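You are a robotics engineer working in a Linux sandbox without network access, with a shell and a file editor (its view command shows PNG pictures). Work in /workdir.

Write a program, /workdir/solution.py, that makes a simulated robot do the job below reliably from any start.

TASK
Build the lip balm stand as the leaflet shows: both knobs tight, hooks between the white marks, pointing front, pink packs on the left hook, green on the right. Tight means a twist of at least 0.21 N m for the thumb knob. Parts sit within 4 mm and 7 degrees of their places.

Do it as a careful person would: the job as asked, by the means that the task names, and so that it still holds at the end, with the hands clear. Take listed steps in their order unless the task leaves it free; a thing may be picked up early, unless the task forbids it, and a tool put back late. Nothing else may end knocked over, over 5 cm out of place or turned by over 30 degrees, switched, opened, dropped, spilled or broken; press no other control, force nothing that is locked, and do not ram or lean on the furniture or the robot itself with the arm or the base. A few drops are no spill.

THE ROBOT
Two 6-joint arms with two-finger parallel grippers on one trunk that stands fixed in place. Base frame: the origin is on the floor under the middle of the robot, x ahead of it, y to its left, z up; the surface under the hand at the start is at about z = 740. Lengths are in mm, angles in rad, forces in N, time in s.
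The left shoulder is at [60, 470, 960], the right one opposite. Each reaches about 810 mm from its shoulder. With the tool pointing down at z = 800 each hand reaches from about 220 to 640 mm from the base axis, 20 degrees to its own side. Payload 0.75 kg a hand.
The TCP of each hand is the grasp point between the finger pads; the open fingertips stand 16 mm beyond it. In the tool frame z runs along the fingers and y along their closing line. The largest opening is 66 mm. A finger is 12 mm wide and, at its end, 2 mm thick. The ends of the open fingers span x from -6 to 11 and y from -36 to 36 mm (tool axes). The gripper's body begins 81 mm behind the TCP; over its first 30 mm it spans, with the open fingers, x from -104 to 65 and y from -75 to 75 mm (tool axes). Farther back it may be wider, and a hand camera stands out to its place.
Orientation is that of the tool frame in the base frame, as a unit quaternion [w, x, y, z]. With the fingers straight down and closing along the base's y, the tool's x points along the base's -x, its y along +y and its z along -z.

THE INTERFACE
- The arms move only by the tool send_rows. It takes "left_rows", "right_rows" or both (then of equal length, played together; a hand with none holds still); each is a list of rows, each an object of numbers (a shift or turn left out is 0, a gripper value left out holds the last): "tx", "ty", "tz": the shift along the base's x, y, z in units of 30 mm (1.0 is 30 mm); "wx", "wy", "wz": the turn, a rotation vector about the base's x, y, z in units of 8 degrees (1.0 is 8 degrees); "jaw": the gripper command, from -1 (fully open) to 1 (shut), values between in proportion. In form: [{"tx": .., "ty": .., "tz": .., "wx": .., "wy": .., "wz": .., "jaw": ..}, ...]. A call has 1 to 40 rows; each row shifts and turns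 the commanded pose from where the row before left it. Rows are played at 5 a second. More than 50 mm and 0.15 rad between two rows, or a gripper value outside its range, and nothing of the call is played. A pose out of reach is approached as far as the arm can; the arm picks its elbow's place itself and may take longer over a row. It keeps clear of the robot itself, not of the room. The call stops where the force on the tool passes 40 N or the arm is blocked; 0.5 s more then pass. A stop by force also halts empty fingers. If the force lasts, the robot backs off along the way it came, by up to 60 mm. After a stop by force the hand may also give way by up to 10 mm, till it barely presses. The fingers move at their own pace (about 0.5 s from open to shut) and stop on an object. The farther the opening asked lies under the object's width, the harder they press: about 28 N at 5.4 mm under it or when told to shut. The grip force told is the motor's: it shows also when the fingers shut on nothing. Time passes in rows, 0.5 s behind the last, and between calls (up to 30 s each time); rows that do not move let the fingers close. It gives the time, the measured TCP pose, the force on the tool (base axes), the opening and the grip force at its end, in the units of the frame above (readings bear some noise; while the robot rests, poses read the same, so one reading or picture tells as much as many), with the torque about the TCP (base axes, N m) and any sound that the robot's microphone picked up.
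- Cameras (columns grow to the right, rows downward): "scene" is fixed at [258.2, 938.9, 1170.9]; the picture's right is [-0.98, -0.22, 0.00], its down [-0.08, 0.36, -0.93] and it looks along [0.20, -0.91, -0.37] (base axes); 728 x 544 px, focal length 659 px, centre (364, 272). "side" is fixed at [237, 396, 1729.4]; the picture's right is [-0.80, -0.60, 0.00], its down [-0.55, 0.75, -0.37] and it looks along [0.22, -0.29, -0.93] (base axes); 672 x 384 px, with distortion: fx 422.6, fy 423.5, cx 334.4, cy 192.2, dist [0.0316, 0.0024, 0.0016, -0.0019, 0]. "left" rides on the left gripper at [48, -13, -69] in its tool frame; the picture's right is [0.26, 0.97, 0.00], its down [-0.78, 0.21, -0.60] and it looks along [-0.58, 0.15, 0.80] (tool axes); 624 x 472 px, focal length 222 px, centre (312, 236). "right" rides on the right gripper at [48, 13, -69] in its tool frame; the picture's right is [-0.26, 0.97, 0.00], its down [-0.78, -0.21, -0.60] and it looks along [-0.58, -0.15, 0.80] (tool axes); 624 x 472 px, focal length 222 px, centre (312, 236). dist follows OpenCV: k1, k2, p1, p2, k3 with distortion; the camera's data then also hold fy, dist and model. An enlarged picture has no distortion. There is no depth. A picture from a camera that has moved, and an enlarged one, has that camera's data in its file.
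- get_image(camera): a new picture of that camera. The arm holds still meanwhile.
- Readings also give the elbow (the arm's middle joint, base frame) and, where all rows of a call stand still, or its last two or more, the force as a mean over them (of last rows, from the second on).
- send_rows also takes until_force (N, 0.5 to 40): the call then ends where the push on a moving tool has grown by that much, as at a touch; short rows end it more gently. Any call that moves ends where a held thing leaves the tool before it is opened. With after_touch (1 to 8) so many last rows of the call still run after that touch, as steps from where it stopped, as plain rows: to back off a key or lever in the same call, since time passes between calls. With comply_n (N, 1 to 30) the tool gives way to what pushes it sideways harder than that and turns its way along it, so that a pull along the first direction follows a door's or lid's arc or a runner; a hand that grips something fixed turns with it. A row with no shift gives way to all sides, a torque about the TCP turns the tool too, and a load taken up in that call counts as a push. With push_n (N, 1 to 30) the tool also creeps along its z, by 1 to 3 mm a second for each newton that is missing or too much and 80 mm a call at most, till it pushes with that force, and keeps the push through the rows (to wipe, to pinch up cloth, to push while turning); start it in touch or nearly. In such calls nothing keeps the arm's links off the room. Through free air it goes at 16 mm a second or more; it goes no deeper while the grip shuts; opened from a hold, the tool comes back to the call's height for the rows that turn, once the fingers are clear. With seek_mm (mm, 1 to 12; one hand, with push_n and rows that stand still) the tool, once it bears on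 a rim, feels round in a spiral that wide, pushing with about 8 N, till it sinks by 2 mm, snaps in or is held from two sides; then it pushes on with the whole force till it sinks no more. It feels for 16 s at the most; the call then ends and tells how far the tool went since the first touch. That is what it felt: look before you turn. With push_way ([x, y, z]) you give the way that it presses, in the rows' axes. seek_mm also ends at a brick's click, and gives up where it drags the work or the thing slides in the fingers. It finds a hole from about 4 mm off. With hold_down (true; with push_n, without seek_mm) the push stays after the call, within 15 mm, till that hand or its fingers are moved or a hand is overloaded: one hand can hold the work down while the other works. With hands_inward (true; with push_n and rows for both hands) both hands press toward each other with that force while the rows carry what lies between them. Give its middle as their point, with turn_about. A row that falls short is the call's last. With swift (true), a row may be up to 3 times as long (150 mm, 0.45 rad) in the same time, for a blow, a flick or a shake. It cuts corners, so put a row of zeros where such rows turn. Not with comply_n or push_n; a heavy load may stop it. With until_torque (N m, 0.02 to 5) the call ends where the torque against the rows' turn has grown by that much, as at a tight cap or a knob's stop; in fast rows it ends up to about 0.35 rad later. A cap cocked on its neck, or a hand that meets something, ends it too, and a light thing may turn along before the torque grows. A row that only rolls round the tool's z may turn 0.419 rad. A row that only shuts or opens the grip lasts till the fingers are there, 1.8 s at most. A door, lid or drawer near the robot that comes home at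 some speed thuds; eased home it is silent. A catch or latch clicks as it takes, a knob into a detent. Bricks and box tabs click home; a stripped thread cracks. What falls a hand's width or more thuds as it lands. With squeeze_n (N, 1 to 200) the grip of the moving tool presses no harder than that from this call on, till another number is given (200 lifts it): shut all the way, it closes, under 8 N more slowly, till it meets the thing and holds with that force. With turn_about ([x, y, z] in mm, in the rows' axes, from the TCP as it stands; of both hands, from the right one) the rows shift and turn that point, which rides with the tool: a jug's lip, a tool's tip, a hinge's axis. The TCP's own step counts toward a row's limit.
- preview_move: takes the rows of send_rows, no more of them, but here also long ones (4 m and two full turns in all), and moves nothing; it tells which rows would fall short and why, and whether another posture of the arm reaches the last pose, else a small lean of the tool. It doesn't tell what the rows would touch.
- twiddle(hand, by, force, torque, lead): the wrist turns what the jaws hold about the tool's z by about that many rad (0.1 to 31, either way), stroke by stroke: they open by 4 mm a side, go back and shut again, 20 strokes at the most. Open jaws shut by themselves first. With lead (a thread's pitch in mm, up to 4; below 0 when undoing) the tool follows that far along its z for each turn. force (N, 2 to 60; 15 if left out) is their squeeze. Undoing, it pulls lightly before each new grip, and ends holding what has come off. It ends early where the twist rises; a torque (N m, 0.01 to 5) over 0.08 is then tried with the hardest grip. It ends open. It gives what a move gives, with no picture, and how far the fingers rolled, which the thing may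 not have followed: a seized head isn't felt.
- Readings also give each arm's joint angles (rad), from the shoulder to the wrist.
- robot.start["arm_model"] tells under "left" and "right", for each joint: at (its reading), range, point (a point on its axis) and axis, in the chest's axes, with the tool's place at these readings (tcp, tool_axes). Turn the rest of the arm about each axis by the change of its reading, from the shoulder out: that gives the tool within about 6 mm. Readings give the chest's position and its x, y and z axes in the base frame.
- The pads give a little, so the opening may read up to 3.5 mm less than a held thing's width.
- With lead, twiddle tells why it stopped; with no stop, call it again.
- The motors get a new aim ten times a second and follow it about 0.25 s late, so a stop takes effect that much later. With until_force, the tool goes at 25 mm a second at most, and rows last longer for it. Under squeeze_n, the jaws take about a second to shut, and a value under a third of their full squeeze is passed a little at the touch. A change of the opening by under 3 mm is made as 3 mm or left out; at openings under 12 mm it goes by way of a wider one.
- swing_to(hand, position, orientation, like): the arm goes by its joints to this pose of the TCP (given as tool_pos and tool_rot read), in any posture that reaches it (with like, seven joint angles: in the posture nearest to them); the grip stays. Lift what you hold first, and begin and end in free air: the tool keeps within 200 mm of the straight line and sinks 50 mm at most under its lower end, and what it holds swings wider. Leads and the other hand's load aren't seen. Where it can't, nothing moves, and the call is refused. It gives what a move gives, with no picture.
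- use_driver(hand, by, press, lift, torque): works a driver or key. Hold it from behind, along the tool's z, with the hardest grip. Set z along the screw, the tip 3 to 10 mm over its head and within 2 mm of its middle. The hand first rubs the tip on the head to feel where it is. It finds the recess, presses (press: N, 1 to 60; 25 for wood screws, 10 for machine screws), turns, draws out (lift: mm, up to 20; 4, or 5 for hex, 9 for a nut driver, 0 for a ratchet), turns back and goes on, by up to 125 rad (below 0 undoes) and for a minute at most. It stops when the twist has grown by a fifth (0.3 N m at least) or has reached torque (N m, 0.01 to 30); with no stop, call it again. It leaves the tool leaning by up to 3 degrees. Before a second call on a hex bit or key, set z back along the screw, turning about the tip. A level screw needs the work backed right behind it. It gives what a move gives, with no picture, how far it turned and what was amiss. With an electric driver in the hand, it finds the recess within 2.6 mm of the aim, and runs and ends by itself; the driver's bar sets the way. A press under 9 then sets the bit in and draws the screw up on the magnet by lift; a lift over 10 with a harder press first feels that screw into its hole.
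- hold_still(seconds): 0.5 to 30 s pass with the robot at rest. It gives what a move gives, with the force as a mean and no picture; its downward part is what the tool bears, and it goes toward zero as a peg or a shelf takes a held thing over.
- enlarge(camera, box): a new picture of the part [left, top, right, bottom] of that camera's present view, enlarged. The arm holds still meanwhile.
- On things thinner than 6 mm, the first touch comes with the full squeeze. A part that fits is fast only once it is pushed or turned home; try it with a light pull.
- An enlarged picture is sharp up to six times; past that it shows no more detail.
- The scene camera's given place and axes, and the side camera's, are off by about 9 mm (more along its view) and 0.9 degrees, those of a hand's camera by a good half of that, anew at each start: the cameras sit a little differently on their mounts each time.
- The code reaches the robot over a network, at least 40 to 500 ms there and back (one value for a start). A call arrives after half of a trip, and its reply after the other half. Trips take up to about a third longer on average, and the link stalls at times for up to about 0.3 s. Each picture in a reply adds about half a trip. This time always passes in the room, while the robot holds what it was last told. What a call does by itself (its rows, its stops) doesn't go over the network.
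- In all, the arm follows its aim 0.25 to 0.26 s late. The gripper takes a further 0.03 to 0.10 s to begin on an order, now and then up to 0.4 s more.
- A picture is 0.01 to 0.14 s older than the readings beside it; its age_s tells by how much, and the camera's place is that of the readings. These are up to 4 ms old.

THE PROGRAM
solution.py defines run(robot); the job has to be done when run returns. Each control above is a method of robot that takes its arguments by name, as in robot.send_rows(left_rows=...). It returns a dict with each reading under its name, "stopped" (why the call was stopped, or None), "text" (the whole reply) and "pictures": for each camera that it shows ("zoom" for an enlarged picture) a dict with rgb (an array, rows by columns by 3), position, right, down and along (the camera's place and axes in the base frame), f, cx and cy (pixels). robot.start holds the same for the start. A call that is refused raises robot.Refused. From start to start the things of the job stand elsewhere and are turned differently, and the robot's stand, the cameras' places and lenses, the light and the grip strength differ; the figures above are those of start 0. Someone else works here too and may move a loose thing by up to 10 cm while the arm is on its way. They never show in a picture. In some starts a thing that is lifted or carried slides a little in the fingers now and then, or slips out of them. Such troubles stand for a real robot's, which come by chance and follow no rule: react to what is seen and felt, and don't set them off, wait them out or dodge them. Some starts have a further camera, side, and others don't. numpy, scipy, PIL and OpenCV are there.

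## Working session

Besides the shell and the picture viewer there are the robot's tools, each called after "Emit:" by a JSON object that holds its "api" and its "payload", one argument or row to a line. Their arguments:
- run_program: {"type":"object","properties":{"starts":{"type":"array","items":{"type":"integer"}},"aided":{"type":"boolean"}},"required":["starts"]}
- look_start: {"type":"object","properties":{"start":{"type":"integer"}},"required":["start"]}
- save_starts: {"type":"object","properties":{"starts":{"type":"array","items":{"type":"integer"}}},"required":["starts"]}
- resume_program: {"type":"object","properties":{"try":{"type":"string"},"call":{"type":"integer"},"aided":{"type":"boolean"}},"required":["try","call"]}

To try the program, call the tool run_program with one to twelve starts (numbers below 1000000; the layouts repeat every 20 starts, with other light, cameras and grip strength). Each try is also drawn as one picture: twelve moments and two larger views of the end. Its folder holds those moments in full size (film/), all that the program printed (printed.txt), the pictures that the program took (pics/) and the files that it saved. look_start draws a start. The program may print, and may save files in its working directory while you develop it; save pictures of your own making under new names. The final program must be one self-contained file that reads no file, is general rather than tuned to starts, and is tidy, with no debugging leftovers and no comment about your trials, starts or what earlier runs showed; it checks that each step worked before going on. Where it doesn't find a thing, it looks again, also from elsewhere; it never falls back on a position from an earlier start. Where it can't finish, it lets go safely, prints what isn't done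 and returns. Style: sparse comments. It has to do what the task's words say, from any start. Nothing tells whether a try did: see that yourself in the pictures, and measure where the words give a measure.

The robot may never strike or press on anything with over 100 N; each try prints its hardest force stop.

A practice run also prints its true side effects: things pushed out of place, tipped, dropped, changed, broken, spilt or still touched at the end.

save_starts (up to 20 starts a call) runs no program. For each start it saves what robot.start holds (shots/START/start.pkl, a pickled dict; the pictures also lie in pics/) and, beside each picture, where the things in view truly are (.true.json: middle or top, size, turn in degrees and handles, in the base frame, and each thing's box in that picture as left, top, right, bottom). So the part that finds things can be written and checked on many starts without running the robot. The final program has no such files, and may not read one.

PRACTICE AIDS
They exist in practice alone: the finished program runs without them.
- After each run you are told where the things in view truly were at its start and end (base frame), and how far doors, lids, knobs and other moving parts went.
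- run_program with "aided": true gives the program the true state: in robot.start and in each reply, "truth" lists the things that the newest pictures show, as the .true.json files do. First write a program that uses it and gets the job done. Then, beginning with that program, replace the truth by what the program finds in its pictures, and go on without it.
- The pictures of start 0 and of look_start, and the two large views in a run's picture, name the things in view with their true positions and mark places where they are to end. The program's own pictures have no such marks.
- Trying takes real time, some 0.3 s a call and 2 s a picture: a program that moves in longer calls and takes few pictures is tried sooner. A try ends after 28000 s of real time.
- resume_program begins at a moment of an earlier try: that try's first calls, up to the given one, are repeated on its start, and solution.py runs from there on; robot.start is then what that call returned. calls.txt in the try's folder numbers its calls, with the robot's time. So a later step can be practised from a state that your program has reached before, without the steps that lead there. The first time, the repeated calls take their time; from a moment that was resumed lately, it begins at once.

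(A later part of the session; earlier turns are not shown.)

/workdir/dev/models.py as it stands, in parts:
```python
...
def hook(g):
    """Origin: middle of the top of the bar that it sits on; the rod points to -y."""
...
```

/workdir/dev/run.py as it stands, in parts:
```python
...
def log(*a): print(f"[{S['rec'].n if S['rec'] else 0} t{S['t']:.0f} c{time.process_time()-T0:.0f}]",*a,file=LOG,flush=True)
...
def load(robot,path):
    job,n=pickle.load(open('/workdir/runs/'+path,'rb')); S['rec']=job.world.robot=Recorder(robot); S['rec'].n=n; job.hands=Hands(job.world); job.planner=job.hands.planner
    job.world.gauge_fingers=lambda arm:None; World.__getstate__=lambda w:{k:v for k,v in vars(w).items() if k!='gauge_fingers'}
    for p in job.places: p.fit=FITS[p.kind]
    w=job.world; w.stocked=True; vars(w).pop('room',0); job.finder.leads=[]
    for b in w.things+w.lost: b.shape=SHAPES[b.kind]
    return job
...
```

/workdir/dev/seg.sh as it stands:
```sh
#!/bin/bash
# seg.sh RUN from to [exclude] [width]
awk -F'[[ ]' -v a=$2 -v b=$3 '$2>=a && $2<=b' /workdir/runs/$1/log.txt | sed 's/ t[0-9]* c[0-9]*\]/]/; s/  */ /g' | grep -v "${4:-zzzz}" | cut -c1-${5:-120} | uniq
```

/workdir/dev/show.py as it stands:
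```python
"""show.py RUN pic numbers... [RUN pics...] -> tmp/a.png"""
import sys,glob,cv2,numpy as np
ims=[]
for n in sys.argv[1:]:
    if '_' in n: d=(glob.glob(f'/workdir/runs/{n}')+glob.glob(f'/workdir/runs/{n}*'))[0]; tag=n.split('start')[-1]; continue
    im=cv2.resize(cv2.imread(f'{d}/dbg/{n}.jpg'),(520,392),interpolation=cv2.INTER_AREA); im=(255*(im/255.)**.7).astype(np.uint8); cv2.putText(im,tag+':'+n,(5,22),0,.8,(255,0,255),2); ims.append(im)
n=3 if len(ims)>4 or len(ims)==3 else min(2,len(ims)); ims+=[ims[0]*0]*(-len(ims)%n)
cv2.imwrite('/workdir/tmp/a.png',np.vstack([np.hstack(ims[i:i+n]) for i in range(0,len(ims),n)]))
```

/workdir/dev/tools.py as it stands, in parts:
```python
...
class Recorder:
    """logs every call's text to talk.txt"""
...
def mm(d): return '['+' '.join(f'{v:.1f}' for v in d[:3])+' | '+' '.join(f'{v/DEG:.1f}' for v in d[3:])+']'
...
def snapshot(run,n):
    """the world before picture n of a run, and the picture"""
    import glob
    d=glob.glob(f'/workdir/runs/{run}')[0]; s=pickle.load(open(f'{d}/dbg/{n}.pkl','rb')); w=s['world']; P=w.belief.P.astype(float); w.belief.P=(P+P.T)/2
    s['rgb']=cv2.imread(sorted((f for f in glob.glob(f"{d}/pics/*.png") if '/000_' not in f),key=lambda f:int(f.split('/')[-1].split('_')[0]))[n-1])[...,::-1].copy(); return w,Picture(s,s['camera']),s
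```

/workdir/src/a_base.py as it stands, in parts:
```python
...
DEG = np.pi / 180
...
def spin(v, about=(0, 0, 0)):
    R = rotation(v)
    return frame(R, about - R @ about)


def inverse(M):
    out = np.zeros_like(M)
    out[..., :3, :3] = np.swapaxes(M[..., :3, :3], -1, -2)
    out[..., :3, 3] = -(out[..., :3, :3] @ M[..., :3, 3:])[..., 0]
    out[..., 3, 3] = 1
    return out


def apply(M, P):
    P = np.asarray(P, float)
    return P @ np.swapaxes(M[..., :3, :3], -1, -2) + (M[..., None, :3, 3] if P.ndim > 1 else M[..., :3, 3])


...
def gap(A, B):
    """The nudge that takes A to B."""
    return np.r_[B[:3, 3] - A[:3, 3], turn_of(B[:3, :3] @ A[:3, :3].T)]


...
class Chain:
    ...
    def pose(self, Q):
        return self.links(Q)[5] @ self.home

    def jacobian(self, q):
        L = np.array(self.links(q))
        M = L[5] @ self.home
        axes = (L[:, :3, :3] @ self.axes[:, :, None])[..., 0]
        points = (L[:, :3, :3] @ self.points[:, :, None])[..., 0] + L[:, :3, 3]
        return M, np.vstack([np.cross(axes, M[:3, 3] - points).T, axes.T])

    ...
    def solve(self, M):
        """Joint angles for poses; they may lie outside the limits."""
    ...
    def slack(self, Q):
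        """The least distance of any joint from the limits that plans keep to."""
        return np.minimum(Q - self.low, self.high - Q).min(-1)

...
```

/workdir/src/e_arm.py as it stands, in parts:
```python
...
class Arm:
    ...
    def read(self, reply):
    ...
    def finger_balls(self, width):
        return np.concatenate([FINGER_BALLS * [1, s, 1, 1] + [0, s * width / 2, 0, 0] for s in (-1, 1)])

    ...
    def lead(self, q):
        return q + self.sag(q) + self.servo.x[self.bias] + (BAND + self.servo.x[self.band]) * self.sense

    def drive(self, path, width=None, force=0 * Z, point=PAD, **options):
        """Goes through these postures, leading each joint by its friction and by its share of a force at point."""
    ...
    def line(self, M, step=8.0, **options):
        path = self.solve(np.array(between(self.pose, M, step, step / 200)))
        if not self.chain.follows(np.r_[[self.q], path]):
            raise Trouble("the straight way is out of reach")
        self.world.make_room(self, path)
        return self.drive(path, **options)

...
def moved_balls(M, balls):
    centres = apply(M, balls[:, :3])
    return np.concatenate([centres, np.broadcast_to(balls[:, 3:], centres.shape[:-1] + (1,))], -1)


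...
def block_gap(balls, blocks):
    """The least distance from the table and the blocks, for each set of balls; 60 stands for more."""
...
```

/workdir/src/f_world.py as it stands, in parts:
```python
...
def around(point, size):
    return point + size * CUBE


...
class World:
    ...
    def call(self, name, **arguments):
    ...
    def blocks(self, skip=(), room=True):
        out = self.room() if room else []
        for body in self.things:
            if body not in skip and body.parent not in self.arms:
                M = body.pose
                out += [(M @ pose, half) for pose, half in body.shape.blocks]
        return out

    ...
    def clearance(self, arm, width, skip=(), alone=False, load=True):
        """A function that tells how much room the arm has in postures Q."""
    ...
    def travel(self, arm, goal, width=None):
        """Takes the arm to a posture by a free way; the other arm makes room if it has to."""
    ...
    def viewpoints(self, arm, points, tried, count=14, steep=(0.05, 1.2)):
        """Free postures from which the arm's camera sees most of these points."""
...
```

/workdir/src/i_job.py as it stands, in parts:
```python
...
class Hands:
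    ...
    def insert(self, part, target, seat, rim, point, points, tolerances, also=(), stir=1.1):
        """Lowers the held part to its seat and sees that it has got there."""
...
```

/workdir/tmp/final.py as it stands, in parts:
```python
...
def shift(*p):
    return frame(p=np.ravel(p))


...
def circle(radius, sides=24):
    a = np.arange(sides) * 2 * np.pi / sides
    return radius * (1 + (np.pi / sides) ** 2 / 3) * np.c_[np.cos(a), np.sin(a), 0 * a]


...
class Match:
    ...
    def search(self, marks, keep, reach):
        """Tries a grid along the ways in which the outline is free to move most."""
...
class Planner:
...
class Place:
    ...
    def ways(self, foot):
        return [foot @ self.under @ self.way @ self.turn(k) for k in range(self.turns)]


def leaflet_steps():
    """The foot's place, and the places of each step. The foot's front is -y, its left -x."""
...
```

```bash
cd /workdir; export OMP_NUM_THREADS=1; dev/seg.sh 032_start21 725 746 "zzz" 130 | tail -32; dev/seg.sh 032_start38 842 855 "zzz" 130 | head -24 | tail -12; grep -n "def slack" -A12 src/a_base.py
```

```text
[725] CHECKPOINT 5 call 725
[725] PLACE right hook 8.0
[725] plan hook 8.0 left at[ 0. -24. -9.] z[ 0.6 0.5 -0.6] y[-0.7 -0. -0.7]
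[727] travel left [510. -26. 822.] err [2.8 1.2 1.4 | 0.1 -0.6 0.7]
[728] pic172 left x2.2 hook q0.72 n222 z2.6 d[-1.5 0.6 0.6 | -0.1 -0.4 0.1]
[728] survey hook sigma [0.5 0.2 0.3 | 0.3 0.2 0.2] abs[-0.8 0.3 -1. ]
[731] settle left [0.5 0.5 -0.7 | -0.4 -0.1 0.3]
[732] pic173 left x1.9 hook q0.69 n205 z1.7 d[0.4 0.5 -0.2 | 0.1 0.0 -0.1]
[732] survey hook sigma [0.4 0.2 0.3 | 0.3 0.2 0.2] abs[-1.1 0.6 -0.7]
[736] settle left [-1.0 0.9 -3.8 | 0.2 -0.1 0.1]
[737] settle left [0.2 0.6 -0.3 | 0.0 0.2 0.2]
[738] grip left 0 -> 3.5
[740] pic174 left x1.7 hook q0.81 n143 z2.1 d[1.1 -0.4 -2.3 | 1.5 -1.7 -1.1]
[741] pic175 scene x6.0 hook q0.70 n109 z1.9 d[0.2 -0.4 0.7 | -0.2 1.6 -0.5]
[741] survey hook sigma [0.5 0.3 0.5 | 0.4 0.3 0.3] abs[-2.1 -0.2 0.8]
[741] plan hook None
[741] LAYDOWN hook
[741] TROUBLE no way to handle the hook | fetch < mount < advance
[741] PLACE left hook 40
[741] plan hook None
[741] LAYDOWN hook
[743] STOP send_rows stopped in row 9 (left hand): the held thing left the tool; the commanded pose is now the measured one 
[743] TROUBLE the hook has slipped out | send < drive < travel < lay_down < fetch < mount < advance
[744] grip left 14 -> 14.1
[746] pic176 left x5.0 block q0.07 n211 z1.3 d[-0.8 -0.9 -0.8 | 1.2 1.0 -1.2]
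[746] pic176 left x5.0 block q0.09 n212 z0.3 d[-0.1 -0.1 -0.2 | 2.4 2.0 -2.4]
[746] pic176 left x5.0 block q0.04 n232 z1.2 d[4.3 1.9 5.7 | 9.2 7.6 -9.2]
[746] NOTSEEN block pic 176
[746] pic176 left x5.0 hook q0.03 n235 z0.6 d[-1.3 0.7 -0.1 | 0.3 0.2 0.0]
[746] pic176 left x5.0 hook q0.04 n235 z1.0 d[1.4 0.5 5.0 | 0.9 1.0 3.1]
[746] pic176 left x5.0 hook q0.04 n225 z1.6 d[-4.9 -0.0 7.8 | 6.7 4.9 3.4]
[746] NOTSEEN hook pic 176
[852] settle right [0.0 0.9 0.4 | -0.0 -0.2 0.0]
[853] grip right 0 -> 3.9
[855] pic163 right x1.6 hook q0.86 n146 z1.7 d[-1.0 0.7 -0.6 | 0.5 2.0 -1.1]
[855] survey hook sigma [0.8 0.4 0.4 | 1.3 0.6 0.6] abs[3.2 0.7 0.1]
[855] plan hook None
[855] LAYDOWN hook
[855] TROUBLE no way to handle the hook | fetch < mount < advance
[855] PLACE left hook 40
[855] plan hook None
[855] LAYDOWN hook
[855] TROUBLE no way to handle the hook | fetch < mount < advance
[855] PLACE left hook 40
185:    def slack(self, Q):
186-        """The least distance of any joint from the limits that plans keep to."""
187-        return np.minimum(Q - self.low, self.high - Q).min(-1)
188-
189-    def follows(self, Q):
190-        return ((Q > self.least) & (Q < self.most)).all() and np.abs(np.diff(Q, axis=0)).max() < 0.5
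```

```bash
cd /workdir; export OMP_NUM_THREADS=1; grep -n "self.low\|self.least" src/a_base.py; cat > tmp/t9.py <<'E'
import sys; sys.path.insert(0,'/workdir/dev')
from tools import *
for run,n,ck in (('032_start21',175,5),('032_start38',163,5)):
    w,p,s=snapshot(run,n); P=Planner(w); base,steps=leaflet_steps()
    foot=w.all('foot')[0]; arm=[a for a in w.arms if a.load][0]; part=arm.load
    w.fit(p,part)
    for pl in steps[3]:
        way=pl.ways(foot.pose)[0]; tools=way@inverse(part.seat); tools=np.r_[tools,tools[-1:]@BACK]
        Q=arm.solve(tools); print(run,pl.name,'slack',arm.chain.slack(Q),'joint',np.minimum(Q-arm.chain.low,arm.chain.high-Q).argmin(1),'fing',block_gap(moved_balls(tools,arm.finger_balls(10)),w.blocks([part])),'body',w.clearance(arm,None,[part],alone=True,load=False)(Q))
        print(Q.round(2))
E
python3 tmp/t9.py; python3 dev/show.py 032_start21 172 174 175 176 177 179
```

```text
130:        self.least, self.most = (np.array(model["range"])[self.JOINTS] + [0.01, -0.01]).T
131:        self.least[[2, 4]] = 0.15, 0.1
132:        self.low, self.high = self.least + [0.05, 0.05, 0.27, 0.05, 0.15, 0.05], self.most - 0.05
187:        return np.minimum(Q - self.low, self.high - Q).min(-1)
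190:        return ((Q > self.least) & (Q < self.most)).all() and np.abs(np.diff(Q, axis=0)).max() < 0.5
032_start21 left hook slack [0.13 0.07 0.02 0.07] joint [5 5 5 5] fing [26.26  9.06  6.09 22.73] body [23.94 27.3  30.52 19.9 ]
[[ 0.96  0.68  0.96 -0.88  1.72  2.87]
 [ 0.96  0.69  1.02 -0.87  1.68  2.93]
 [ 0.96  0.71  1.07 -0.87  1.63  2.97]
 [ 1.02  0.74  0.92 -0.87  1.76  2.92]]
032_start21 right hook slack [-0.04  0.13  0.22 -0.09] joint [2 2 2 2] fing [35.45 14.25 10.39 37.99] body [28.09 30.11 29.78 23.01]
[[ 0.83  0.99  0.38 -0.94  1.79  2.57]
 [ 0.83  0.95  0.55 -0.92  1.72  2.67]
 [ 0.83  0.94  0.64 -0.91  1.66  2.74]
 [ 0.89  1.05  0.33 -0.94  1.83  2.61]]
032_start38 left hook slack [-0.22 -0.22 -0.22 -0.22] joint [2 2 2 2] fing [35.73 18.04 16.06 39.61] body [60.   38.38 19.27 41.93]
[[0.91 1.17 0.2  0.17 0.68 1.08]
 [0.91 1.2  0.2  0.18 0.65 1.07]
 [0.91 1.24 0.2  0.19 0.61 1.05]
 [0.9  1.2  0.2  0.19 0.66 1.05]]
032_start38 right hook slack [-0.    0.12  0.14  0.1 ] joint [2 2 1 4] fing [22.01 12.35 15.45 27.83] body [49.44 41.84 36.43 60.  ]
[[0.81 1.04 0.42 0.34 0.63 0.89]
 [0.81 1.02 0.54 0.4  0.53 0.81]
 [0.81 1.02 0.61 0.46 0.47 0.75]
 [0.79 0.79 1.   0.69 0.35 0.49]]
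```

View /workdir/tmp/a.png

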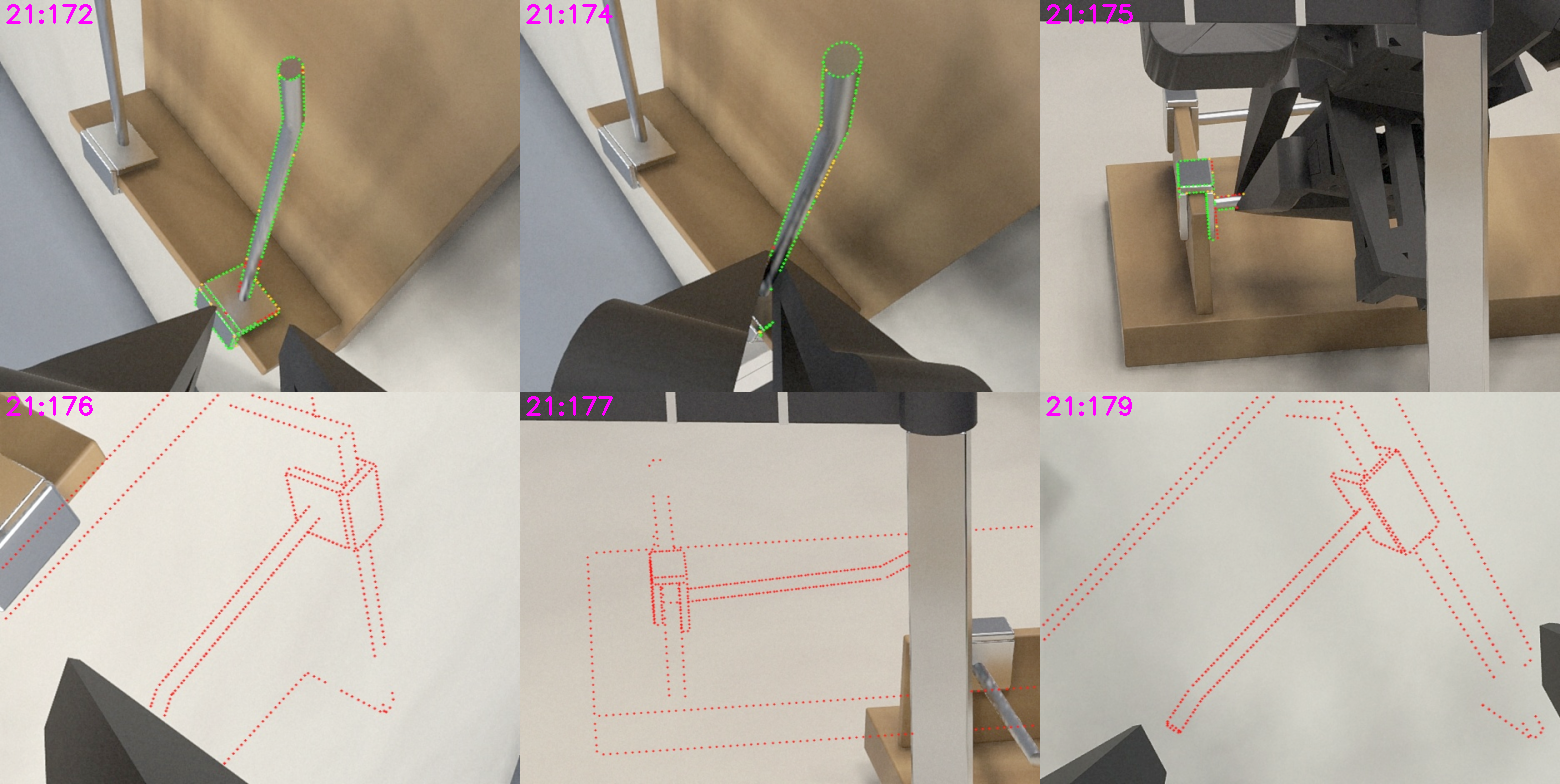

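```bash
cd /workdir; awk '/^## 73[789] /,/^## 740 /' runs/032_start21/talk.txt | grep -v "right\|chest\|elbow" | cut -c1-200 | head -40; awk '/^## 742 /,/^## 744 /' runs/032_start21/talk.txt | grep -v "right\|chest\|elbow" | cut -c1-200 | head -30
```

```text
## 737 send_rows {'left_rows': 2}
time: 1067.8
left_tool_pos: [533.5, -51.8, 795.8]
left_tool_rot: [0.309, -0.227, 0.862, -0.331]
left_ft_force: [-8.8, 12.2, 7.2]
left_torque: [-0.17, 0.0, -0.25]
left_width: 19.5
left_finger_force: 0.0
left_joint angles: [0.913, 1.042, 0.0, 1.038, -1.086, 0.318, 2.354]
left joints allow a turn about the tool's z of: [5.411, -0.698]
## 738 send_rows {'left_rows': 3, 'squeeze_n': 200}
time: 1069.7
left_tool_pos: [534.9, -51.9, 797.2]
left_tool_rot: [0.31, -0.235, 0.858, -0.336]
left_ft_force: [-4.4, 3.9, 5.0]
left_mean force: [-4.1, 5.07, 6.08]
left_torque: [0.13, 0.08, 0.42]
left_width: 3.5
left_finger_force: 29.5
left_joint angles: [0.913, 1.042, 0.0, 1.037, -1.114, 0.318, 2.398]
left joints allow a turn about the tool's z of: [5.411, -0.698]
## 739 send_rows {'left_rows': 8}
time: 1071.9
left_tool_pos: [529.9, -43.8, 798.7]
left_tool_rot: [0.297, -0.241, 0.869, -0.315]
left_ft_force: [14.6, -20.6, -23.1]
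left_torque: [-0.31, 0.07, -0.06]
left_width: 3.4
left_finger_force: 30.0
left_joint angles: [0.911, 1.012, 0.0, 1.063, -0.958, 0.349, 2.248]
left joints allow a turn about the tool's z of: [5.236, -0.698]
## 740 enlarge {'camera': 'left', 'box': [134, 22, 498, 297]}
## 742 send_rows {'left_rows': 40}
time: 1082.2
left_tool_pos: [437.4, -5.1, 827.2]
left_tool_rot: [0.348, 0.559, 0.75, 0.07]
left_ft_force: [5.7, -16.8, -12.9]
left_torque: [-0.5, -0.26, 0.13]
left_width: 5.1
left_finger_force: 30.2
left_joint angles: [1.019, 0.724, 0.0, 1.443, -0.866, 0.496, 0.415]
left joints allow a turn about the tool's z of: [3.491, -2.618]
## 743 send_rows {'left_rows': 39}
time: 1085.0
left_tool_pos: [406.9, 27.4, 851.2]
left_tool_rot: [0.256, 0.815, 0.476, 0.212]
left_ft_force: [1.2, -1.7, 0.8]
left_torque: [0.08, 0.04, 0.08]
left_width: 0.0
left_finger_force: 23.0
left_joint angles: [1.049, 0.579, 0.0, 1.599, -0.834, 0.574, -0.407]
left joints allow a turn about the tool's z of: [2.618, -3.491]
stopped in row 9 (left hand): the held thing left the tool; the commanded pose is now the measured one
## 744 send_rows {'left_rows': 3}
```

```bash
cd /workdir; cat > tmp/lifts.py <<'E'
import sys,glob,re,numpy as np
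for d in sorted(glob.glob('/workdir/runs/'+sys.argv[1]+'*')):
    calls=open(d+'/talk.txt').read().split('## ')[1:]; out=[]
    def val(c,k): 
        m=re.search(k+r': (\[.*?\]|[-\d.]+)',c); return np.array(eval(m.group(1))) if m else None
    for a,b in zip(calls,calls[1:]):
        m=re.match(r"(\d+) send_rows \{'(\w+)_rows': 3, 'squeeze_n'",a)
        if m and re.match(r"\d+ send_rows \{'%s_rows': (7|8|9)\}"%m.group(2),b):
            h=m.group(2); w=val(a,h+'_width')
            if w<25: dz=val(b,h+'_tool_pos')-val(a,h+'_tool_pos'); out.append(f"w{w:.0f}:{dz[2]:.0f}/{np.hypot(*dz[:2]):.0f}")
    print(d[-7:],' '.join(out))
E
python3 tmp/lifts.py 032
```

```text
start21 w17:2/36 w15:41/1 w15:42/2 w5:41/2 w4:2/10
start22 w15:42/1 w15:41/1 w6:41/2 w4:44/1 w4:42/0 w1:44/0 w1:42/2 w1:42/1 w1:42/1
start24 w15:42/2 w15:43/1 w5:38/4 w4:43/1 w4:36/3 w1:44/1 w1:44/3 w1:41/2 w1:44/2
start26 w15:41/2 w15:42/1 w5:43/1 w4:42/2 w4:42/2 w1:46/1 w1:46/0 w1:46/1 w1:41/1
start28 w15:44/1 w15:43/2 w6:43/0 w4:42/4 w3:29/6
start30 w15:41/1 w15:40/1 w15:43/2 w6:41/3 w3:47/1 w4:46/1 w1:45/1 w1:45/1 w1:46/2 w1:45/1
start31 w15:43/1 w15:42/0 w6:44/0 w3:44/1 w4:42/1 w1:44/0 w1:45/1 w1:41/2 w1:42/1
start32 w15:42/1 w15:41/0 w5:38/3 w12:44/1 w3:43/0 w1:45/1 w1:46/0 w1:46/0 w1:46/0
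start35 w15:42/1 w15:44/1 w5:43/0 w4:41/1 w3:41/2 w1:39/2 w1:41/2 w1:37/2 w1:41/3
start36 w15:41/1 w15:42/1 w6:42/1 w4:39/1 w4:41/1 w1:45/0 w1:44/1 w1:43/1 w1:38/0
start37 w15:40/1 w15:41/1 w6:40/2 w4:39/2 w4:37/2 w1:44/1 w1:45/1 w1:43/0 w1:44/0
start38 w15:39/1 w15:37/3 w6:40/2 w4:42/3
```

```bash
cd /workdir; dev/seg.sh 032_start28 1274 1320 "settle" 130 | head -50
```

```text
[1276] grip right 0 -> 3.4
[1278] pic333 left x6.0 hook q0.57 n264 z4.3 d[0.5 -0.7 2.4 | 1.6 2.4 -1.0]
[1279] pic334 right x2.0 hook q0.82 n42 z1.9 d[0.5 -1.0 -0.3 | 0.2 0.3 0.1]
[1279] survey hook sigma [0.2 0.6 0.7 | 0.5 0.3 0.3] abs[-1.8 3. -0.3]
[1279] plan hook 5.9 right at[ -0. -68. -6.] z[-0.7 0. -0.7] y[-0.7 0. 0.7] -> at[-9. 0. -2.] z[ 0.5 0. -0.9] y[ 0. -1. 0.] H[326.
[1280] travel right [311. -91. 937.] err [-0.6 -2.4 -7.4 | -0.7 0.2 -0.1]
[1281] pic335 scene x5.3 hook q0.43 n92 z2.7 d[1.4 1.9 -1.2 | -1.0 1.1 -0.1]
[1281] pic335 scene x5.3 hook q0.48 n82 z2.4 d[2.8 -1.8 0.9 | -5.2 0.2 0.5]
[1281] pic335 scene x5.3 hook q0.52 n82 z2.5 d[1.8 1.0 8.9 | 0.0 -0.2 2.5]
[1282] pic336 right x2.0 hook q0.61 n20 z1.3 d[1.5 3.5 7.3 | 0.7 -0.5 0.2]
[1282] survey hook sigma [0.3 0.7 0.9 | 0.5 1.0 0.2] abs[ 5.3 18.7 -4.3]
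[1283] travel left [281. -2. 964.] err [1.3 -1.0 0.7 | 0.0 0.1 0.3]
[1284] pic337 left x2.5 hook q0.29 n250 z2.5 d[0.8 -1.1 -1.5 | -0.7 0.7 -0.4]
[1284] pic337 left x2.5 hook q0.38 n252 z3.1 d[17.7 0.5 -1.0 | 1.0 -5.4 5.5]
[1284] pic337 left x2.5 hook q0.41 n244 z1.8 d[19.0 1.7 -3.4 | 2.1 -8.3 2.3]
[1284] NOTSEEN hook pic 337
[1285] pic338 scene x5.0 hook q0.40 n83 z2.7 d[0.4 0.2 0.8 | 1.0 0.2 -0.8]
[1285] pic338 scene x5.0 hook q0.42 n74 z1.2 d[0.7 -1.5 0.8 | -1.5 -1.1 1.1]
[1285] pic338 scene x5.0 hook q0.43 n50 z2.2 d[-1.8 -6.2 9.4 | 8.9 -2.1 -0.9]
[1286] pic339 right x2.3 hook q0.51 n19 z0.4 d[-0.1 0.0 -0.0 | 0.0 -0.2 -0.0]
[1286] pic339 right x2.3 hook q0.00 n19 z0.0 d[0.0 0.0 0.0 | 0.0 0.0 0.0]
[1286] survey hook sigma [0.7 1.1 0.9 | 0.5 0.8 0.2] abs[ 5.3 19.6 -5.6]
[1292] pic340 left x2.1 hook q0.31 n248 z3.1 d[2.5 -1.2 -2.0 | 0.1 0.4 -0.1]
[1292] pic340 left x2.1 hook q0.41 n243 z3.2 d[19.2 0.9 -3.4 | 1.6 -5.2 3.3]
[1292] pic340 left x2.1 hook q0.47 n241 z1.6 d[18.9 0.7 -3.2 | 2.8 -5.8 3.3]
[1292] NOTSEEN hook pic 340
[1293] pic341 scene x5.0 hook q0.45 n88 z2.8 d[0.2 0.4 0.3 | 1.2 0.0 -0.5]
[1293] pic341 scene x5.0 hook q0.42 n83 z3.9 d[4.7 -7.0 -20.0 | 15.4 3.9 0.4]
[1293] pic341 scene x5.0 hook q0.44 n70 z1.2 d[2.5 -9.2 -3.5 | 13.9 3.1 2.8]
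[1293] survey hook sigma [0.6 1.1 0.8 | 0.3 0.5 0.2] abs[ 4.8 20. -4.3]
[1302] TROUBLE the hook wasn't caught | grasp < fetch < mount < advance
[1303] grip left 36.7 -> 37.2
[1304] PLACE left hook 6.0
[1304] plan hook 6.0 right at[ 3. -83. 3.] z[-0.7 0. -0.7] y[-0.7 0. 0.7] -> at[0. 0. 1.] z[ 0.5 0. -0.9] y[0. 1. 0.] H[ 398. 66. 
[1305] travel right [ 321. 35. 1049.] err [-0.2 -0.6 2.6 | 0.0 0.1 0.1]
[1306] pic342 scene x5.8 hook q0.39 n37 z2.0 d[4.3 -4.4 -3.8 | 3.8 6.6 -2.4]
[1306] pic342 scene x5.8 hook q0.44 n47 z0.6 d[0.6 -2.2 -3.9 | 1.2 1.6 -0.7]
[1306] pic342 scene x5.8 hook q0.85 n14 z1.7 d[5.1 -10.8 -16.9 | 11.1 18.7 -7.6]
[1307] travel left [ 355. 191. 1125.] err [3.1 4.8 2.5 | 0.1 -0.5 1.1]
[1308] pic343 left x4.0 hook q0.29 n282 z2.6 d[-7.6 -5.0 -5.6 | 1.4 10.4 -9.2]
[1308] pic343 left x4.0 hook q0.32 n291 z2.7 d[-3.9 -11.0 -10.1 | -0.5 3.6 -5.3]
[1308] pic343 left x4.0 hook q0.41 n212 z3.2 d[37.2 20.6 25.0 | -3.8 -18.6 21.3]
[1308] NOTSEEN hook pic 343
[1308] survey hook sigma [1.6 3.7 4.0 | 1.5 3.8 4.0] abs[23.1 -4.5 13.9]
[1309] travel left [ 386. 80. 1108.] err [2.1 1.7 -3.9 | 0.1 0.2 0.0]
[1310] pic344 left x2.2 hook q0.12 n268 z3.3 d[2.1 13.1 3.7 | -1.5 -5.2 14.6]
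[1310] pic344 left x2.2 hook q0.19 n209 z3.7 d[-11.9 13.2 1.9 | -3.6 -3.2 15.3]
[1310] pic344 left x2.2 hook q0.39 n97 z3.5 d[-21.4 23.1 9.0 | -0.2 -5.2 15.1]
[1310] NOTSEEN hook pic 344
[1311] pic345 scene x5.3 hook q0.34 n36 z1.3 d[0.5 -0.6 -0.8 | 1.1 1.7 -0.5]
```

```bash
cd /workdir; python3 dev/show.py 032_start28 333 334 335 337 340 343
```

```text
(no output)
```

View /workdir/tmp/a.png

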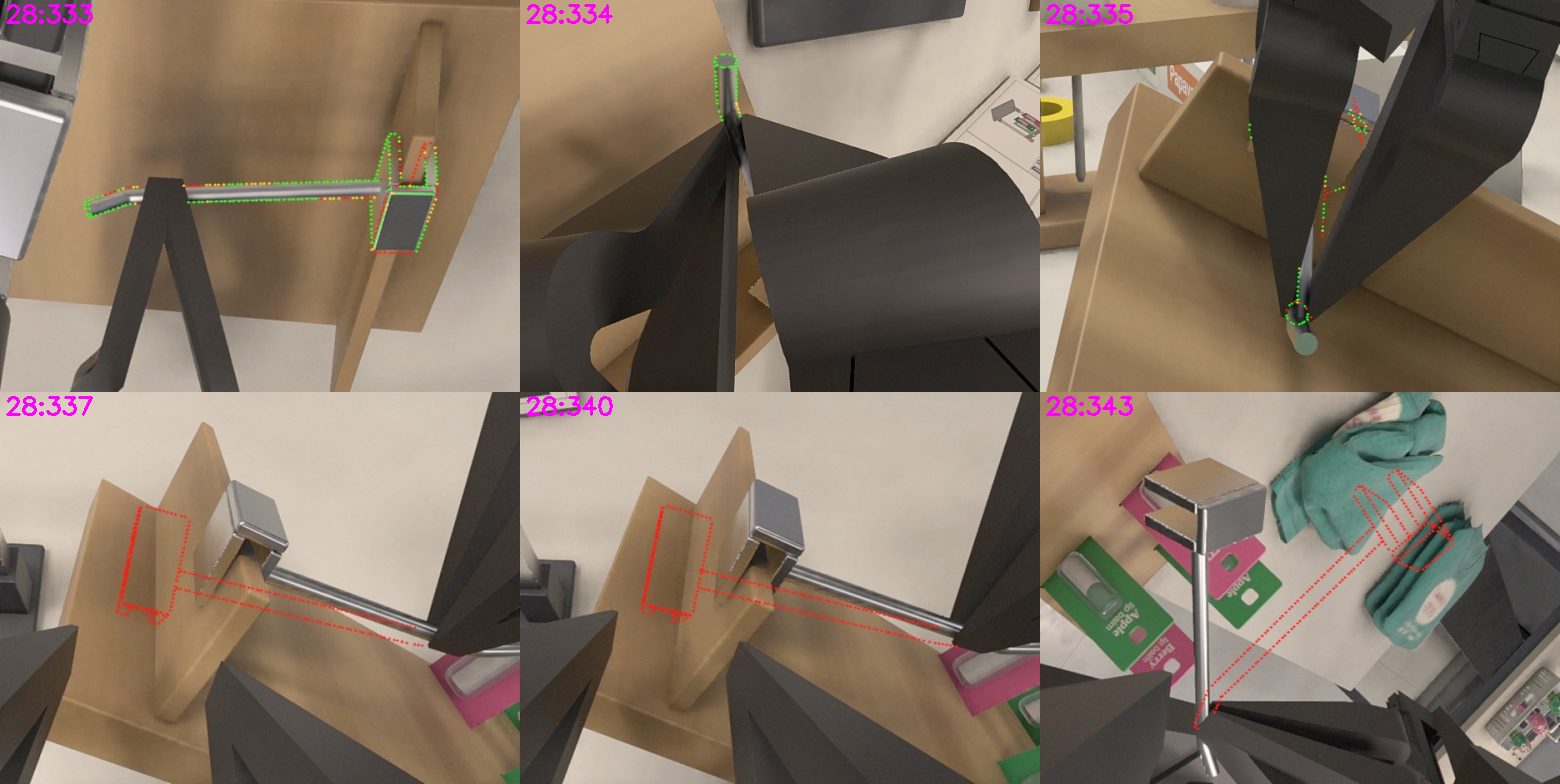

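```bash
cd /workdir; export OMP_NUM_THREADS=1; cat > tmp/t9.py <<'E'
import sys; sys.path.insert(0,'/workdir/dev')
from tools import *
for run,n in (('032_start21',174),('032_start28',333)):
    w,p,s=snapshot(run,n); arm=[a for a in w.arms if a.load][0]
    qa=arm.chain.solve(arm.aim); d=qa-arm.lead(arm.q); print(run,'q',arm.q,'aim-q',d.round(3),'torque',(d/GIVE).round(2))
    M,J=arm.chain.jacobian(arm.q); W=np.linalg.solve(J.T,d/GIVE*1000); sad=apply(M@arm.load.seat,0*Z)-M[:3,3]
    print('force',W[:3],'moment at saddle',(W[3:]-np.cross(sad,W[:3]))/1000,'room',w.clearance(arm,4,[arm.load],load=False)(arm.q[None]))
    print(gap(arm.chain.pose(arm.q),arm.chain.pose(qa-arm.lead(arm.q)+arm.q)))
E
python3 tmp/t9.py; grep "^739 \|^739:" runs/032_start21/calls.txt | cut -c1-300;  grep -n "def solve" -A32 src/a_base.py
```

```text
032_start21 q [ 0.91  1.01  1.06 -0.96  0.35  2.25] aim-q [ 0.   -0.06 -0.01  0.01  0.01 -0.03] torque [  0.07 -15.54  -2.17   0.6    0.25  -0.26]
force [-19.09  26.61  34.34] moment at saddle [ 0.44  5.32 -3.5 ] room [15.07]
[ 5.73 -7.94 44.43 -0.04 -0.05 -0.01]
032_start28 q [ 0.54  0.85  1.22  0.95  0.92 -0.  ] aim-q [ 0.   -0.02 -0.01  0.01 -0.    0.  ] torque [ 0.03 -5.92 -1.15  0.36 -0.1   0.  ]
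force [-11.42  -6.6   10.4 ] moment at saddle [-0.2  -1.17 -1.52] room [38.65]
[ 3.76  2.91 15.56  0.02 -0.02 -0.  ]
739 1071.9 s send_rows
168:    def solve(self, M):
169-        """Joint angles for poses; they may lie outside the limits."""
170-        M = np.asarray(M)
171-        side = unit(np.cross(Z, self.wrist - self.shoulder))
172-        signs = np.sign([self.axes[0] @ Z, self.axes[1] @ side, self.axes[2] @ side])
173-        Q = np.zeros(M.shape[:-2] + (6,))
174-        Q[..., :3] = self.at[:3] + signs * (self._planar(apply(M, self.offset)) - self._planar(self.wrist))
175-        roll, pitch = self.axes[3], self.axes[4]
176-        basis, bent = np.c_[roll, pitch, np.cross(roll, pitch)], rotation(pitch * self.at[4])
177-        R = inverse(self.links(Q, 3)[2])[..., :3, :3] @ M[..., :3, :3] @ self.home[:3, :3].T @ bent
178-        R = basis.T @ R @ basis
179-        sense = np.sign(self.axes[5] @ bent @ roll)
180-        Q[..., 3] = wrap(self.at[3] + np.arctan2(R[..., 1, 0], -R[..., 2, 0]))
181-        Q[..., 4] = np.arccos(np.clip(R[..., 0, 0], -1, 1))
182-        Q[..., 5] = wrap(self.at[5] + sense * np.arctan2(R[..., 0, 1], R[..., 0, 2]))
183-        return Q
184-
185-    def slack(self, Q):
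186-        """The least distance of any joint from the limits that plans keep to."""
187-        return np.minimum(Q - self.low, self.high - Q).min(-1)
188-
189-    def follows(self, Q):
190-        return ((Q > self.least) & (Q < self.most)).all() and np.abs(np.diff(Q, axis=0)).max() < 0.5
```

```bash
cd /workdir; cat >> dev/run.py <<'E'
def load_world(robot,run,n):
    """the world as it was at picture n; resume at that picture's call"""
    w,p,s=snapshot(run,n); S['rec']=w.robot=Recorder(robot); S['rec'].n=s['call']; w.belief.P+=1e-9*np.eye(len(w.belief.x)); return w
E
cat > solution.py <<'E'
import sys; sys.path.insert(0,'/workdir/dev')
from run import *
@guarded
def run(robot):
    w=load_world(robot,'032_start21',174); l,r=w.arms
    for c in ('scene','side'):
        try: w.call('get_image',camera=c)
        except Exception as e: log(e)
    pts=around(apply(l.pose,[0,0,-110]),110); tried=[]
    for k in range(3):
        Q=w.viewpoints(r,pts,tried,1)
        if len(Q): w.travel(r,Q[0]); w.call('get_image',camera='right'); tried.append(r.camera.pose[:3,3])
    log(l.pose[:3,3]); l.drive([l.q]*3); log('relaxed',l.pose[:3,3],l.q)
    for k in range(6):
        l.line(shift(0,0,8)@l.pose,3); log('up',l.pose[:3,3],l.q,S['rec'].last['left_ft_force'])
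    w.call('get_image',camera='scene')
E
```

```text
(no output)
```

Emit:
{"api": "resume_program", "payload": {
  "try": "032_start21",
  "call": 740,
  "aided": true
}}

```text
start 21: the program ran to its end; ended at 1092 s after 16 calls; force stops 0; side effects: wj hook0 is still touched; picture: runs/033_start21/film.png
truly, at the start (base frame, mm): stand foot middle [521.0, 158.0, 764.0], turned 9.0 degrees; square post middle [517.0, 312.0, 748.0], turned -86.0 degrees; square post middle [512.0, 410.0, 748.0], turned -80.0 degrees; cross bar middle [357.0, 138.0, 750.0], turned -89.0 degrees; display hook middle [528.0, -58.0, 787.0], turned -71.0 degrees; lip balm pack middle [340.0, -123.0, 801.0], turned -71.0 degrees; lip balm pack middle [429.0, -181.0, 801.0], turned -71.0 degrees; display hook middle [556.0, -137.0, 787.0], turned -71.0 degrees; lip balm pack middle [368.0, -203.0, 801.0], turned -71.0 degrees; lip balm pack middle [402.0, -102.0, 801.0], turned -71.0 degrees; thumb knob middle [332.0, 334.0, 750.0], turned 84.0 degrees; thumb knob middle [323.0, 393.0, 750.0], turned 113.0 degrees; parts block middle [469.0, -123.0, 768.0], turned -71.0 degrees; lotion pump middle [398.0, 484.0, 815.0], turned 0.0 degrees; lotion pump middle [473.0, 484.0, 815.0], turned 0.0 degrees; lotion pump middle [548.0, 484.0, 815.0], turned 0.0 degrees
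truly, at the end (base frame, mm): stand foot middle [521.0, 158.0, 764.0], turned 9.0 degrees; square post middle [419.0, 172.0, 864.0], turned -83.0 degrees; square post middle [613.0, 202.0, 864.0], turned -82.0 degrees; cross bar middle [516.0, 187.0, 952.0], turned -171.0 degrees; display hook middle [513.0, -35.0, 793.0], turned -68.0 degrees; lip balm pack middle [331.0, -114.0, 801.0], turned -67.0 degrees; lip balm pack middle [424.0, -166.0, 801.0], turned -67.0 degrees; display hook middle [546.0, -114.0, 787.0], turned -67.0 degrees; lip balm pack middle [364.0, -191.0, 801.0], turned -67.0 degrees; lip balm pack middle [391.0, -88.0, 801.0], turned -67.0 degrees; thumb knob middle [419.0, 171.0, 973.0], turned 77.0 degrees; thumb knob middle [614.0, 202.0, 973.0], turned -75.0 degrees; parts block middle [459.0, -105.0, 768.0], turned -67.0 degrees; teal t-shirt middle [475.0, -479.0, 763.0], its own corners (two of the hem, then the upper outer ends) [[398.0, -528.0, 742.0], [484.0, -559.0, 755.0], [557.0, -543.0, 751.0], [407.0, -396.0, 741.0]], the middle of its top edge [586.0, -473.0, 754.0], 24% lying open; stand leaflet middle [769.0, 231.0, 873.0], turned -89.0 degrees
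```

```bash
cd /workdir; cut -c1-150 runs/033_start21/log.txt; ls runs/033_start21/pics | grep png; python3 - <<'E'
import cv2,glob,numpy as np
fs=sorted(f for f in glob.glob('/workdir/runs/033_start21/pics/*.png') if '/000_' not in f)[-6:]
ims=[cv2.resize(cv2.imread(f),(600,450)) for f in fs]; ims+=[ims[0]*0]*(6-len(ims))
cv2.imwrite('/workdir/tmp/a.png',np.vstack([np.hstack(ims[:3]),np.hstack(ims[3:])]))
E
```

```text
[743 t1077 c1]  travel right [ 523. -255.  992.] err [-2.3 -0.2 1.4 | 0.1 -0.6 -0.1]
[745 t1080 c1]  travel right [ 481. -231. 1067.] err [1.4 0.1 0.8 | 0.1 0.3 -0.2]
[747 t1083 c1]  travel right [ 472. -335.  954.] err [-1.1 0.5 -2.4 | 0.0 0.2 0.4]
[748 t1083 c1] [535.44 -36.27 801.16]
[749 t1084 c1] relaxed [533.82 -33.83 799.69] [ 0.91  1.    1.08 -0.98  0.35  2.27]
[750 t1085 c1] up [532.17 -31.26 799.8 ] [ 0.91  0.99  1.1  -0.97  0.35  2.28] [10.2, -14.6, -12.1]
[751 t1087 c1] up [530.34 -28.81 800.2 ] [ 0.91  0.98  1.11 -0.96  0.36  2.28] [8.8, -13.5, -11.5]
[752 t1088 c1] up [528.93 -26.28 800.07] [ 0.91  0.97  1.13 -0.96  0.36  2.28] [9.6, -13.9, -12.0]
[753 t1089 c1] up [527.32 -23.99 800.36] [ 0.91  0.96  1.14 -0.95  0.36  2.27] [9.5, -14.7, -11.7]
[754 t1090 c1] up [526.38 -22.19 800.6 ] [ 0.91  0.95  1.15 -0.93  0.36  2.26] [6.2, -10.0, -10.8]
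[755 t1092 c1] up [525.31 -20.6  800.59] [ 0.91  0.95  1.15 -0.91  0.37  2.24] [10.5, -14.3, -11.4]
[756 t1092 c1] END
797_zoom.png
798_scene.png
799_side.png
801_right.png
803_right.png
805_right.png
813_scene.png
```

View /workdir/tmp/a.png

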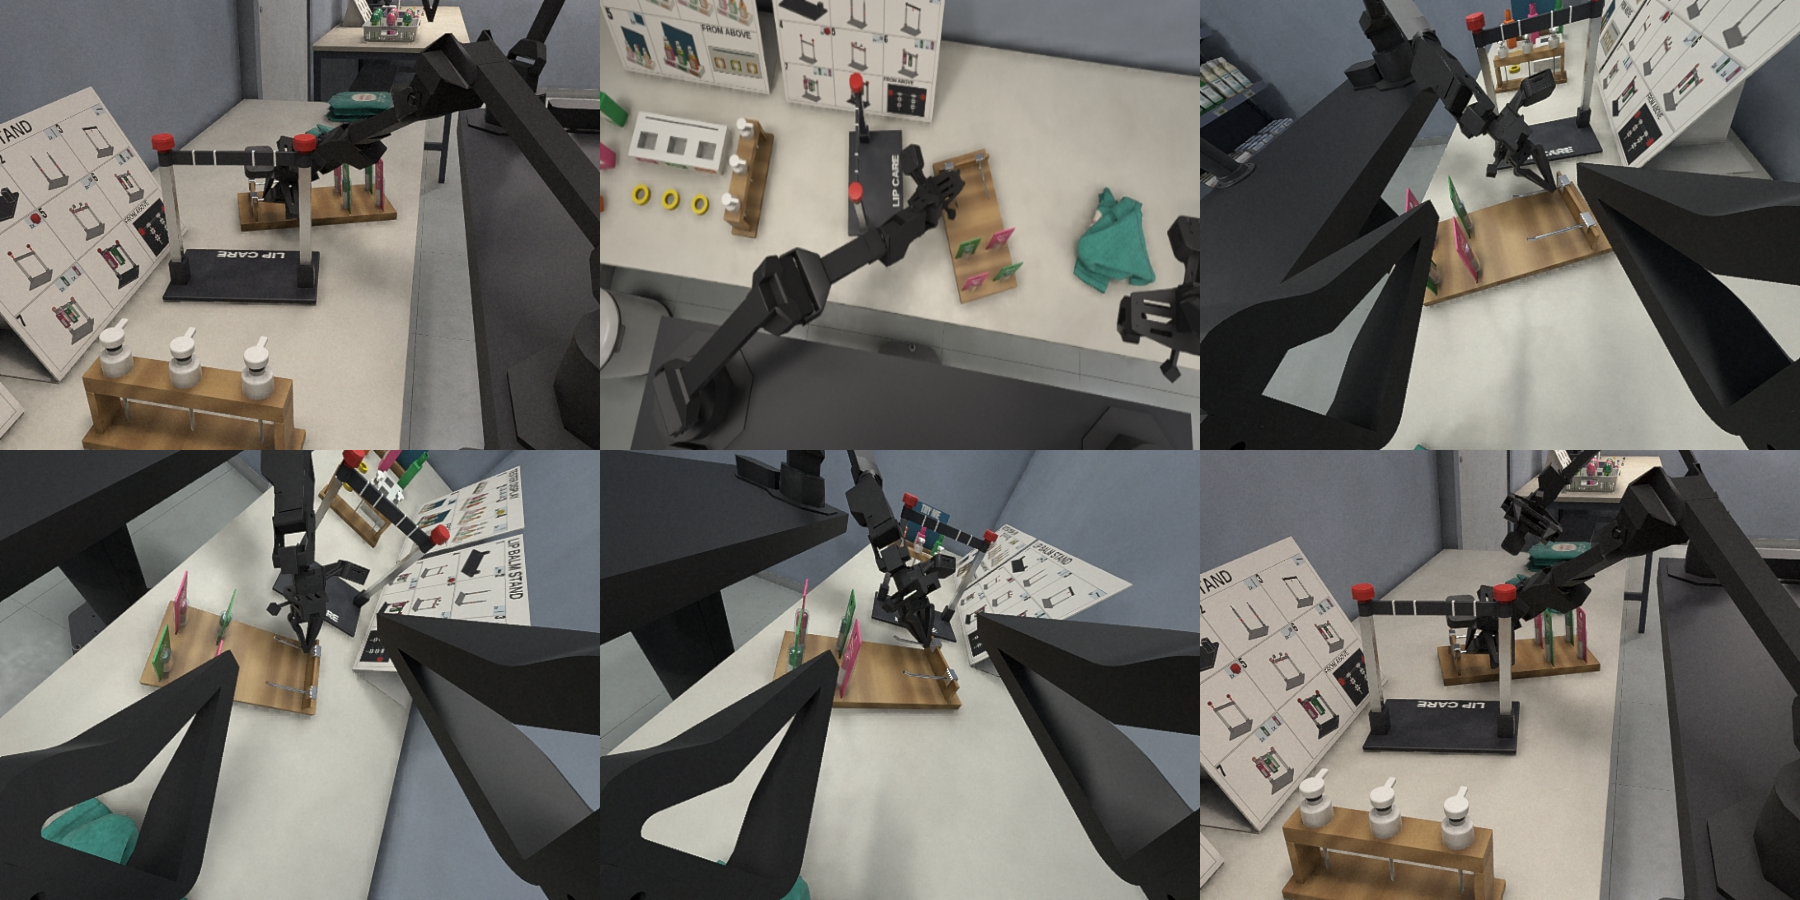

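```bash
cd /workdir; grep -n "^def \|^class " src/a_base.py; cat > solution.py <<'E'
import sys; sys.path.insert(0,'/workdir/dev')
from run import *
@guarded
def run(robot):
    w=load_world(robot,'032_start21',174); l,r=w.arms; hook=l.load
    l.drive([l.q]*2); start=l.pose; R=w.all('block')[0].pose[:3,:3]
    log('start',mm(gap(w.all('block')[0].pose@shift(42,120,56),hook.pose)), R[:,0])
    P0=hook.pose
    for k in range(8):
        here=l.pose; p=hook.pose[:3,3]-8*Z; amp=(2+k*.5)*DEG
        tools=[shift(0,0,5)@spin(R@np.array([a,0,b])*amp,p)@here for a,b,_ in circle(1,8)]+[shift(0,0,5)@here]
        l.drive(l.solve(np.array(tools)))
        log('rock',k,mm(gap(P0,hook.pose)),S['rec'].last['left_ft_force'])
        if hook.pose[2,3]-P0[2,3]>25: break
    w.call('get_image',camera='scene')
E
```

```text
23:class Trouble(Exception):
27:class Missing(Trouble):
35:def unit(v):
40:def norm(v):
44:def skew(v):
48:def rotation(v):
52:def turn_of(R):
57:def frame(R=np.eye(3), p=(0, 0, 0)):
63:def shift(*p):
67:def spin(v, about=(0, 0, 0)):
72:def inverse(M):
80:def apply(M, P):
85:def nudge(M, d):
90:def gap(A, B):
95:def lever(r):
102:def facing(z, y, p=(0, 0, 0)):
108:def between(A, B, step, turn=0.1):
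115:def wrap(a):
119:class Chain:
```

Emit:
{"api": "resume_program", "payload": {
  "try": "032_start21",
  "call": 740,
  "aided": false
}}

```text
start 21: the program ran to its end; ended at 1094 s after 10 calls; force stops 0; side effects: wj hook0 is still touched; picture: runs/034_start21/film.png
truly, at the start (base frame, mm): stand foot middle [521.0, 158.0, 764.0], turned 9.0 degrees; square post middle [517.0, 312.0, 748.0], turned -86.0 degrees; square post middle [512.0, 410.0, 748.0], turned -80.0 degrees; cross bar middle [357.0, 138.0, 750.0], turned -89.0 degrees; display hook middle [528.0, -58.0, 787.0], turned -71.0 degrees; lip balm pack middle [340.0, -123.0, 801.0], turned -71.0 degrees; lip balm pack middle [429.0, -181.0, 801.0], turned -71.0 degrees; display hook middle [556.0, -137.0, 787.0], turned -71.0 degrees; lip balm pack middle [368.0, -203.0, 801.0], turned -71.0 degrees; lip balm pack middle [402.0, -102.0, 801.0], turned -71.0 degrees; thumb knob middle [332.0, 334.0, 750.0], turned 84.0 degrees; thumb knob middle [323.0, 393.0, 750.0], turned 113.0 degrees; parts block middle [469.0, -123.0, 768.0], turned -71.0 degrees; lotion pump middle [398.0, 484.0, 815.0], turned 0.0 degrees; lotion pump middle [473.0, 484.0, 815.0], turned 0.0 degrees; lotion pump middle [548.0, 484.0, 815.0], turned 0.0 degrees
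truly, at the end (base frame, mm): stand foot middle [521.0, 158.0, 764.0], turned 9.0 degrees; square post middle [419.0, 172.0, 864.0], turned -83.0 degrees; square post middle [613.0, 202.0, 864.0], turned -82.0 degrees; cross bar middle [516.0, 187.0, 952.0], turned -171.0 degrees; display hook middle [510.0, -33.0, 802.0], turned -74.0 degrees; lip balm pack middle [317.0, -72.0, 801.0], turned -76.0 degrees; lip balm pack middle [401.0, -137.0, 801.0], turned -76.0 degrees; display hook middle [529.0, -105.0, 787.0], turned -76.0 degrees; lip balm pack middle [338.0, -153.0, 801.0], turned -76.0 degrees; lip balm pack middle [380.0, -56.0, 801.0], turned -76.0 degrees; thumb knob middle [419.0, 171.0, 973.0], turned 77.0 degrees; thumb knob middle [614.0, 202.0, 973.0], turned -75.0 degrees; parts block middle [444.0, -83.0, 768.0], turned -76.0 degrees; stand leaflet middle [769.0, 231.0, 873.0], turned -89.0 degrees; teal t-shirt middle [475.0, -479.0, 763.0], its own corners (two of the hem, then the upper outer ends) [[398.0, -528.0, 742.0], [484.0, -559.0, 755.0], [557.0, -543.0, 751.0], [407.0, -396.0, 741.0]], the middle of its top edge [586.0, -473.0, 754.0], 24% lying open
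```

```bash
cd /workdir; cut -c1-150 runs/034_start21/log.txt
```

```text
[741 t1073 c0] start [-31.8 88.5 0.5 | 1.4 1.2 2.0] [ 0.33 -0.94  0.  ]
[742 t1076 c0] rock 0 [-2.5 2.4 0.3 | 0.1 0.3 -0.0] [-7.6, 11.2, 4.8]
[743 t1078 c0] rock 1 [-3.5 3.7 2.3 | 0.2 0.3 -0.2] [-9.1, 13.4, 4.7]
[744 t1081 c0] rock 2 [-4.6 5.3 3.5 | 0.4 0.6 -0.2] [-7.5, 13.1, 5.4]
[745 t1084 c0] rock 3 [-5.8 7.6 7.0 | 1.0 0.4 -0.5] [-9.0, 13.6, 5.7]
[746 t1086 c0] rock 4 [-7.4 9.6 9.7 | 1.3 0.2 -0.8] [-8.5, 14.4, 4.9]
[747 t1088 c0] rock 5 [-9.1 11.4 12.2 | 2.1 -0.1 -1.5] [-8.7, 14.0, 5.7]
[748 t1091 c0] rock 6 [-10.7 13.9 13.6 | 2.5 -0.4 -1.9] [-8.1, 13.4, 4.7]
[749 t1093 c0] rock 7 [-11.8 14.7 15.1 | 3.2 -0.5 -2.4] [-7.4, 13.6, 5.2]
[750 t1093 c0] END
```

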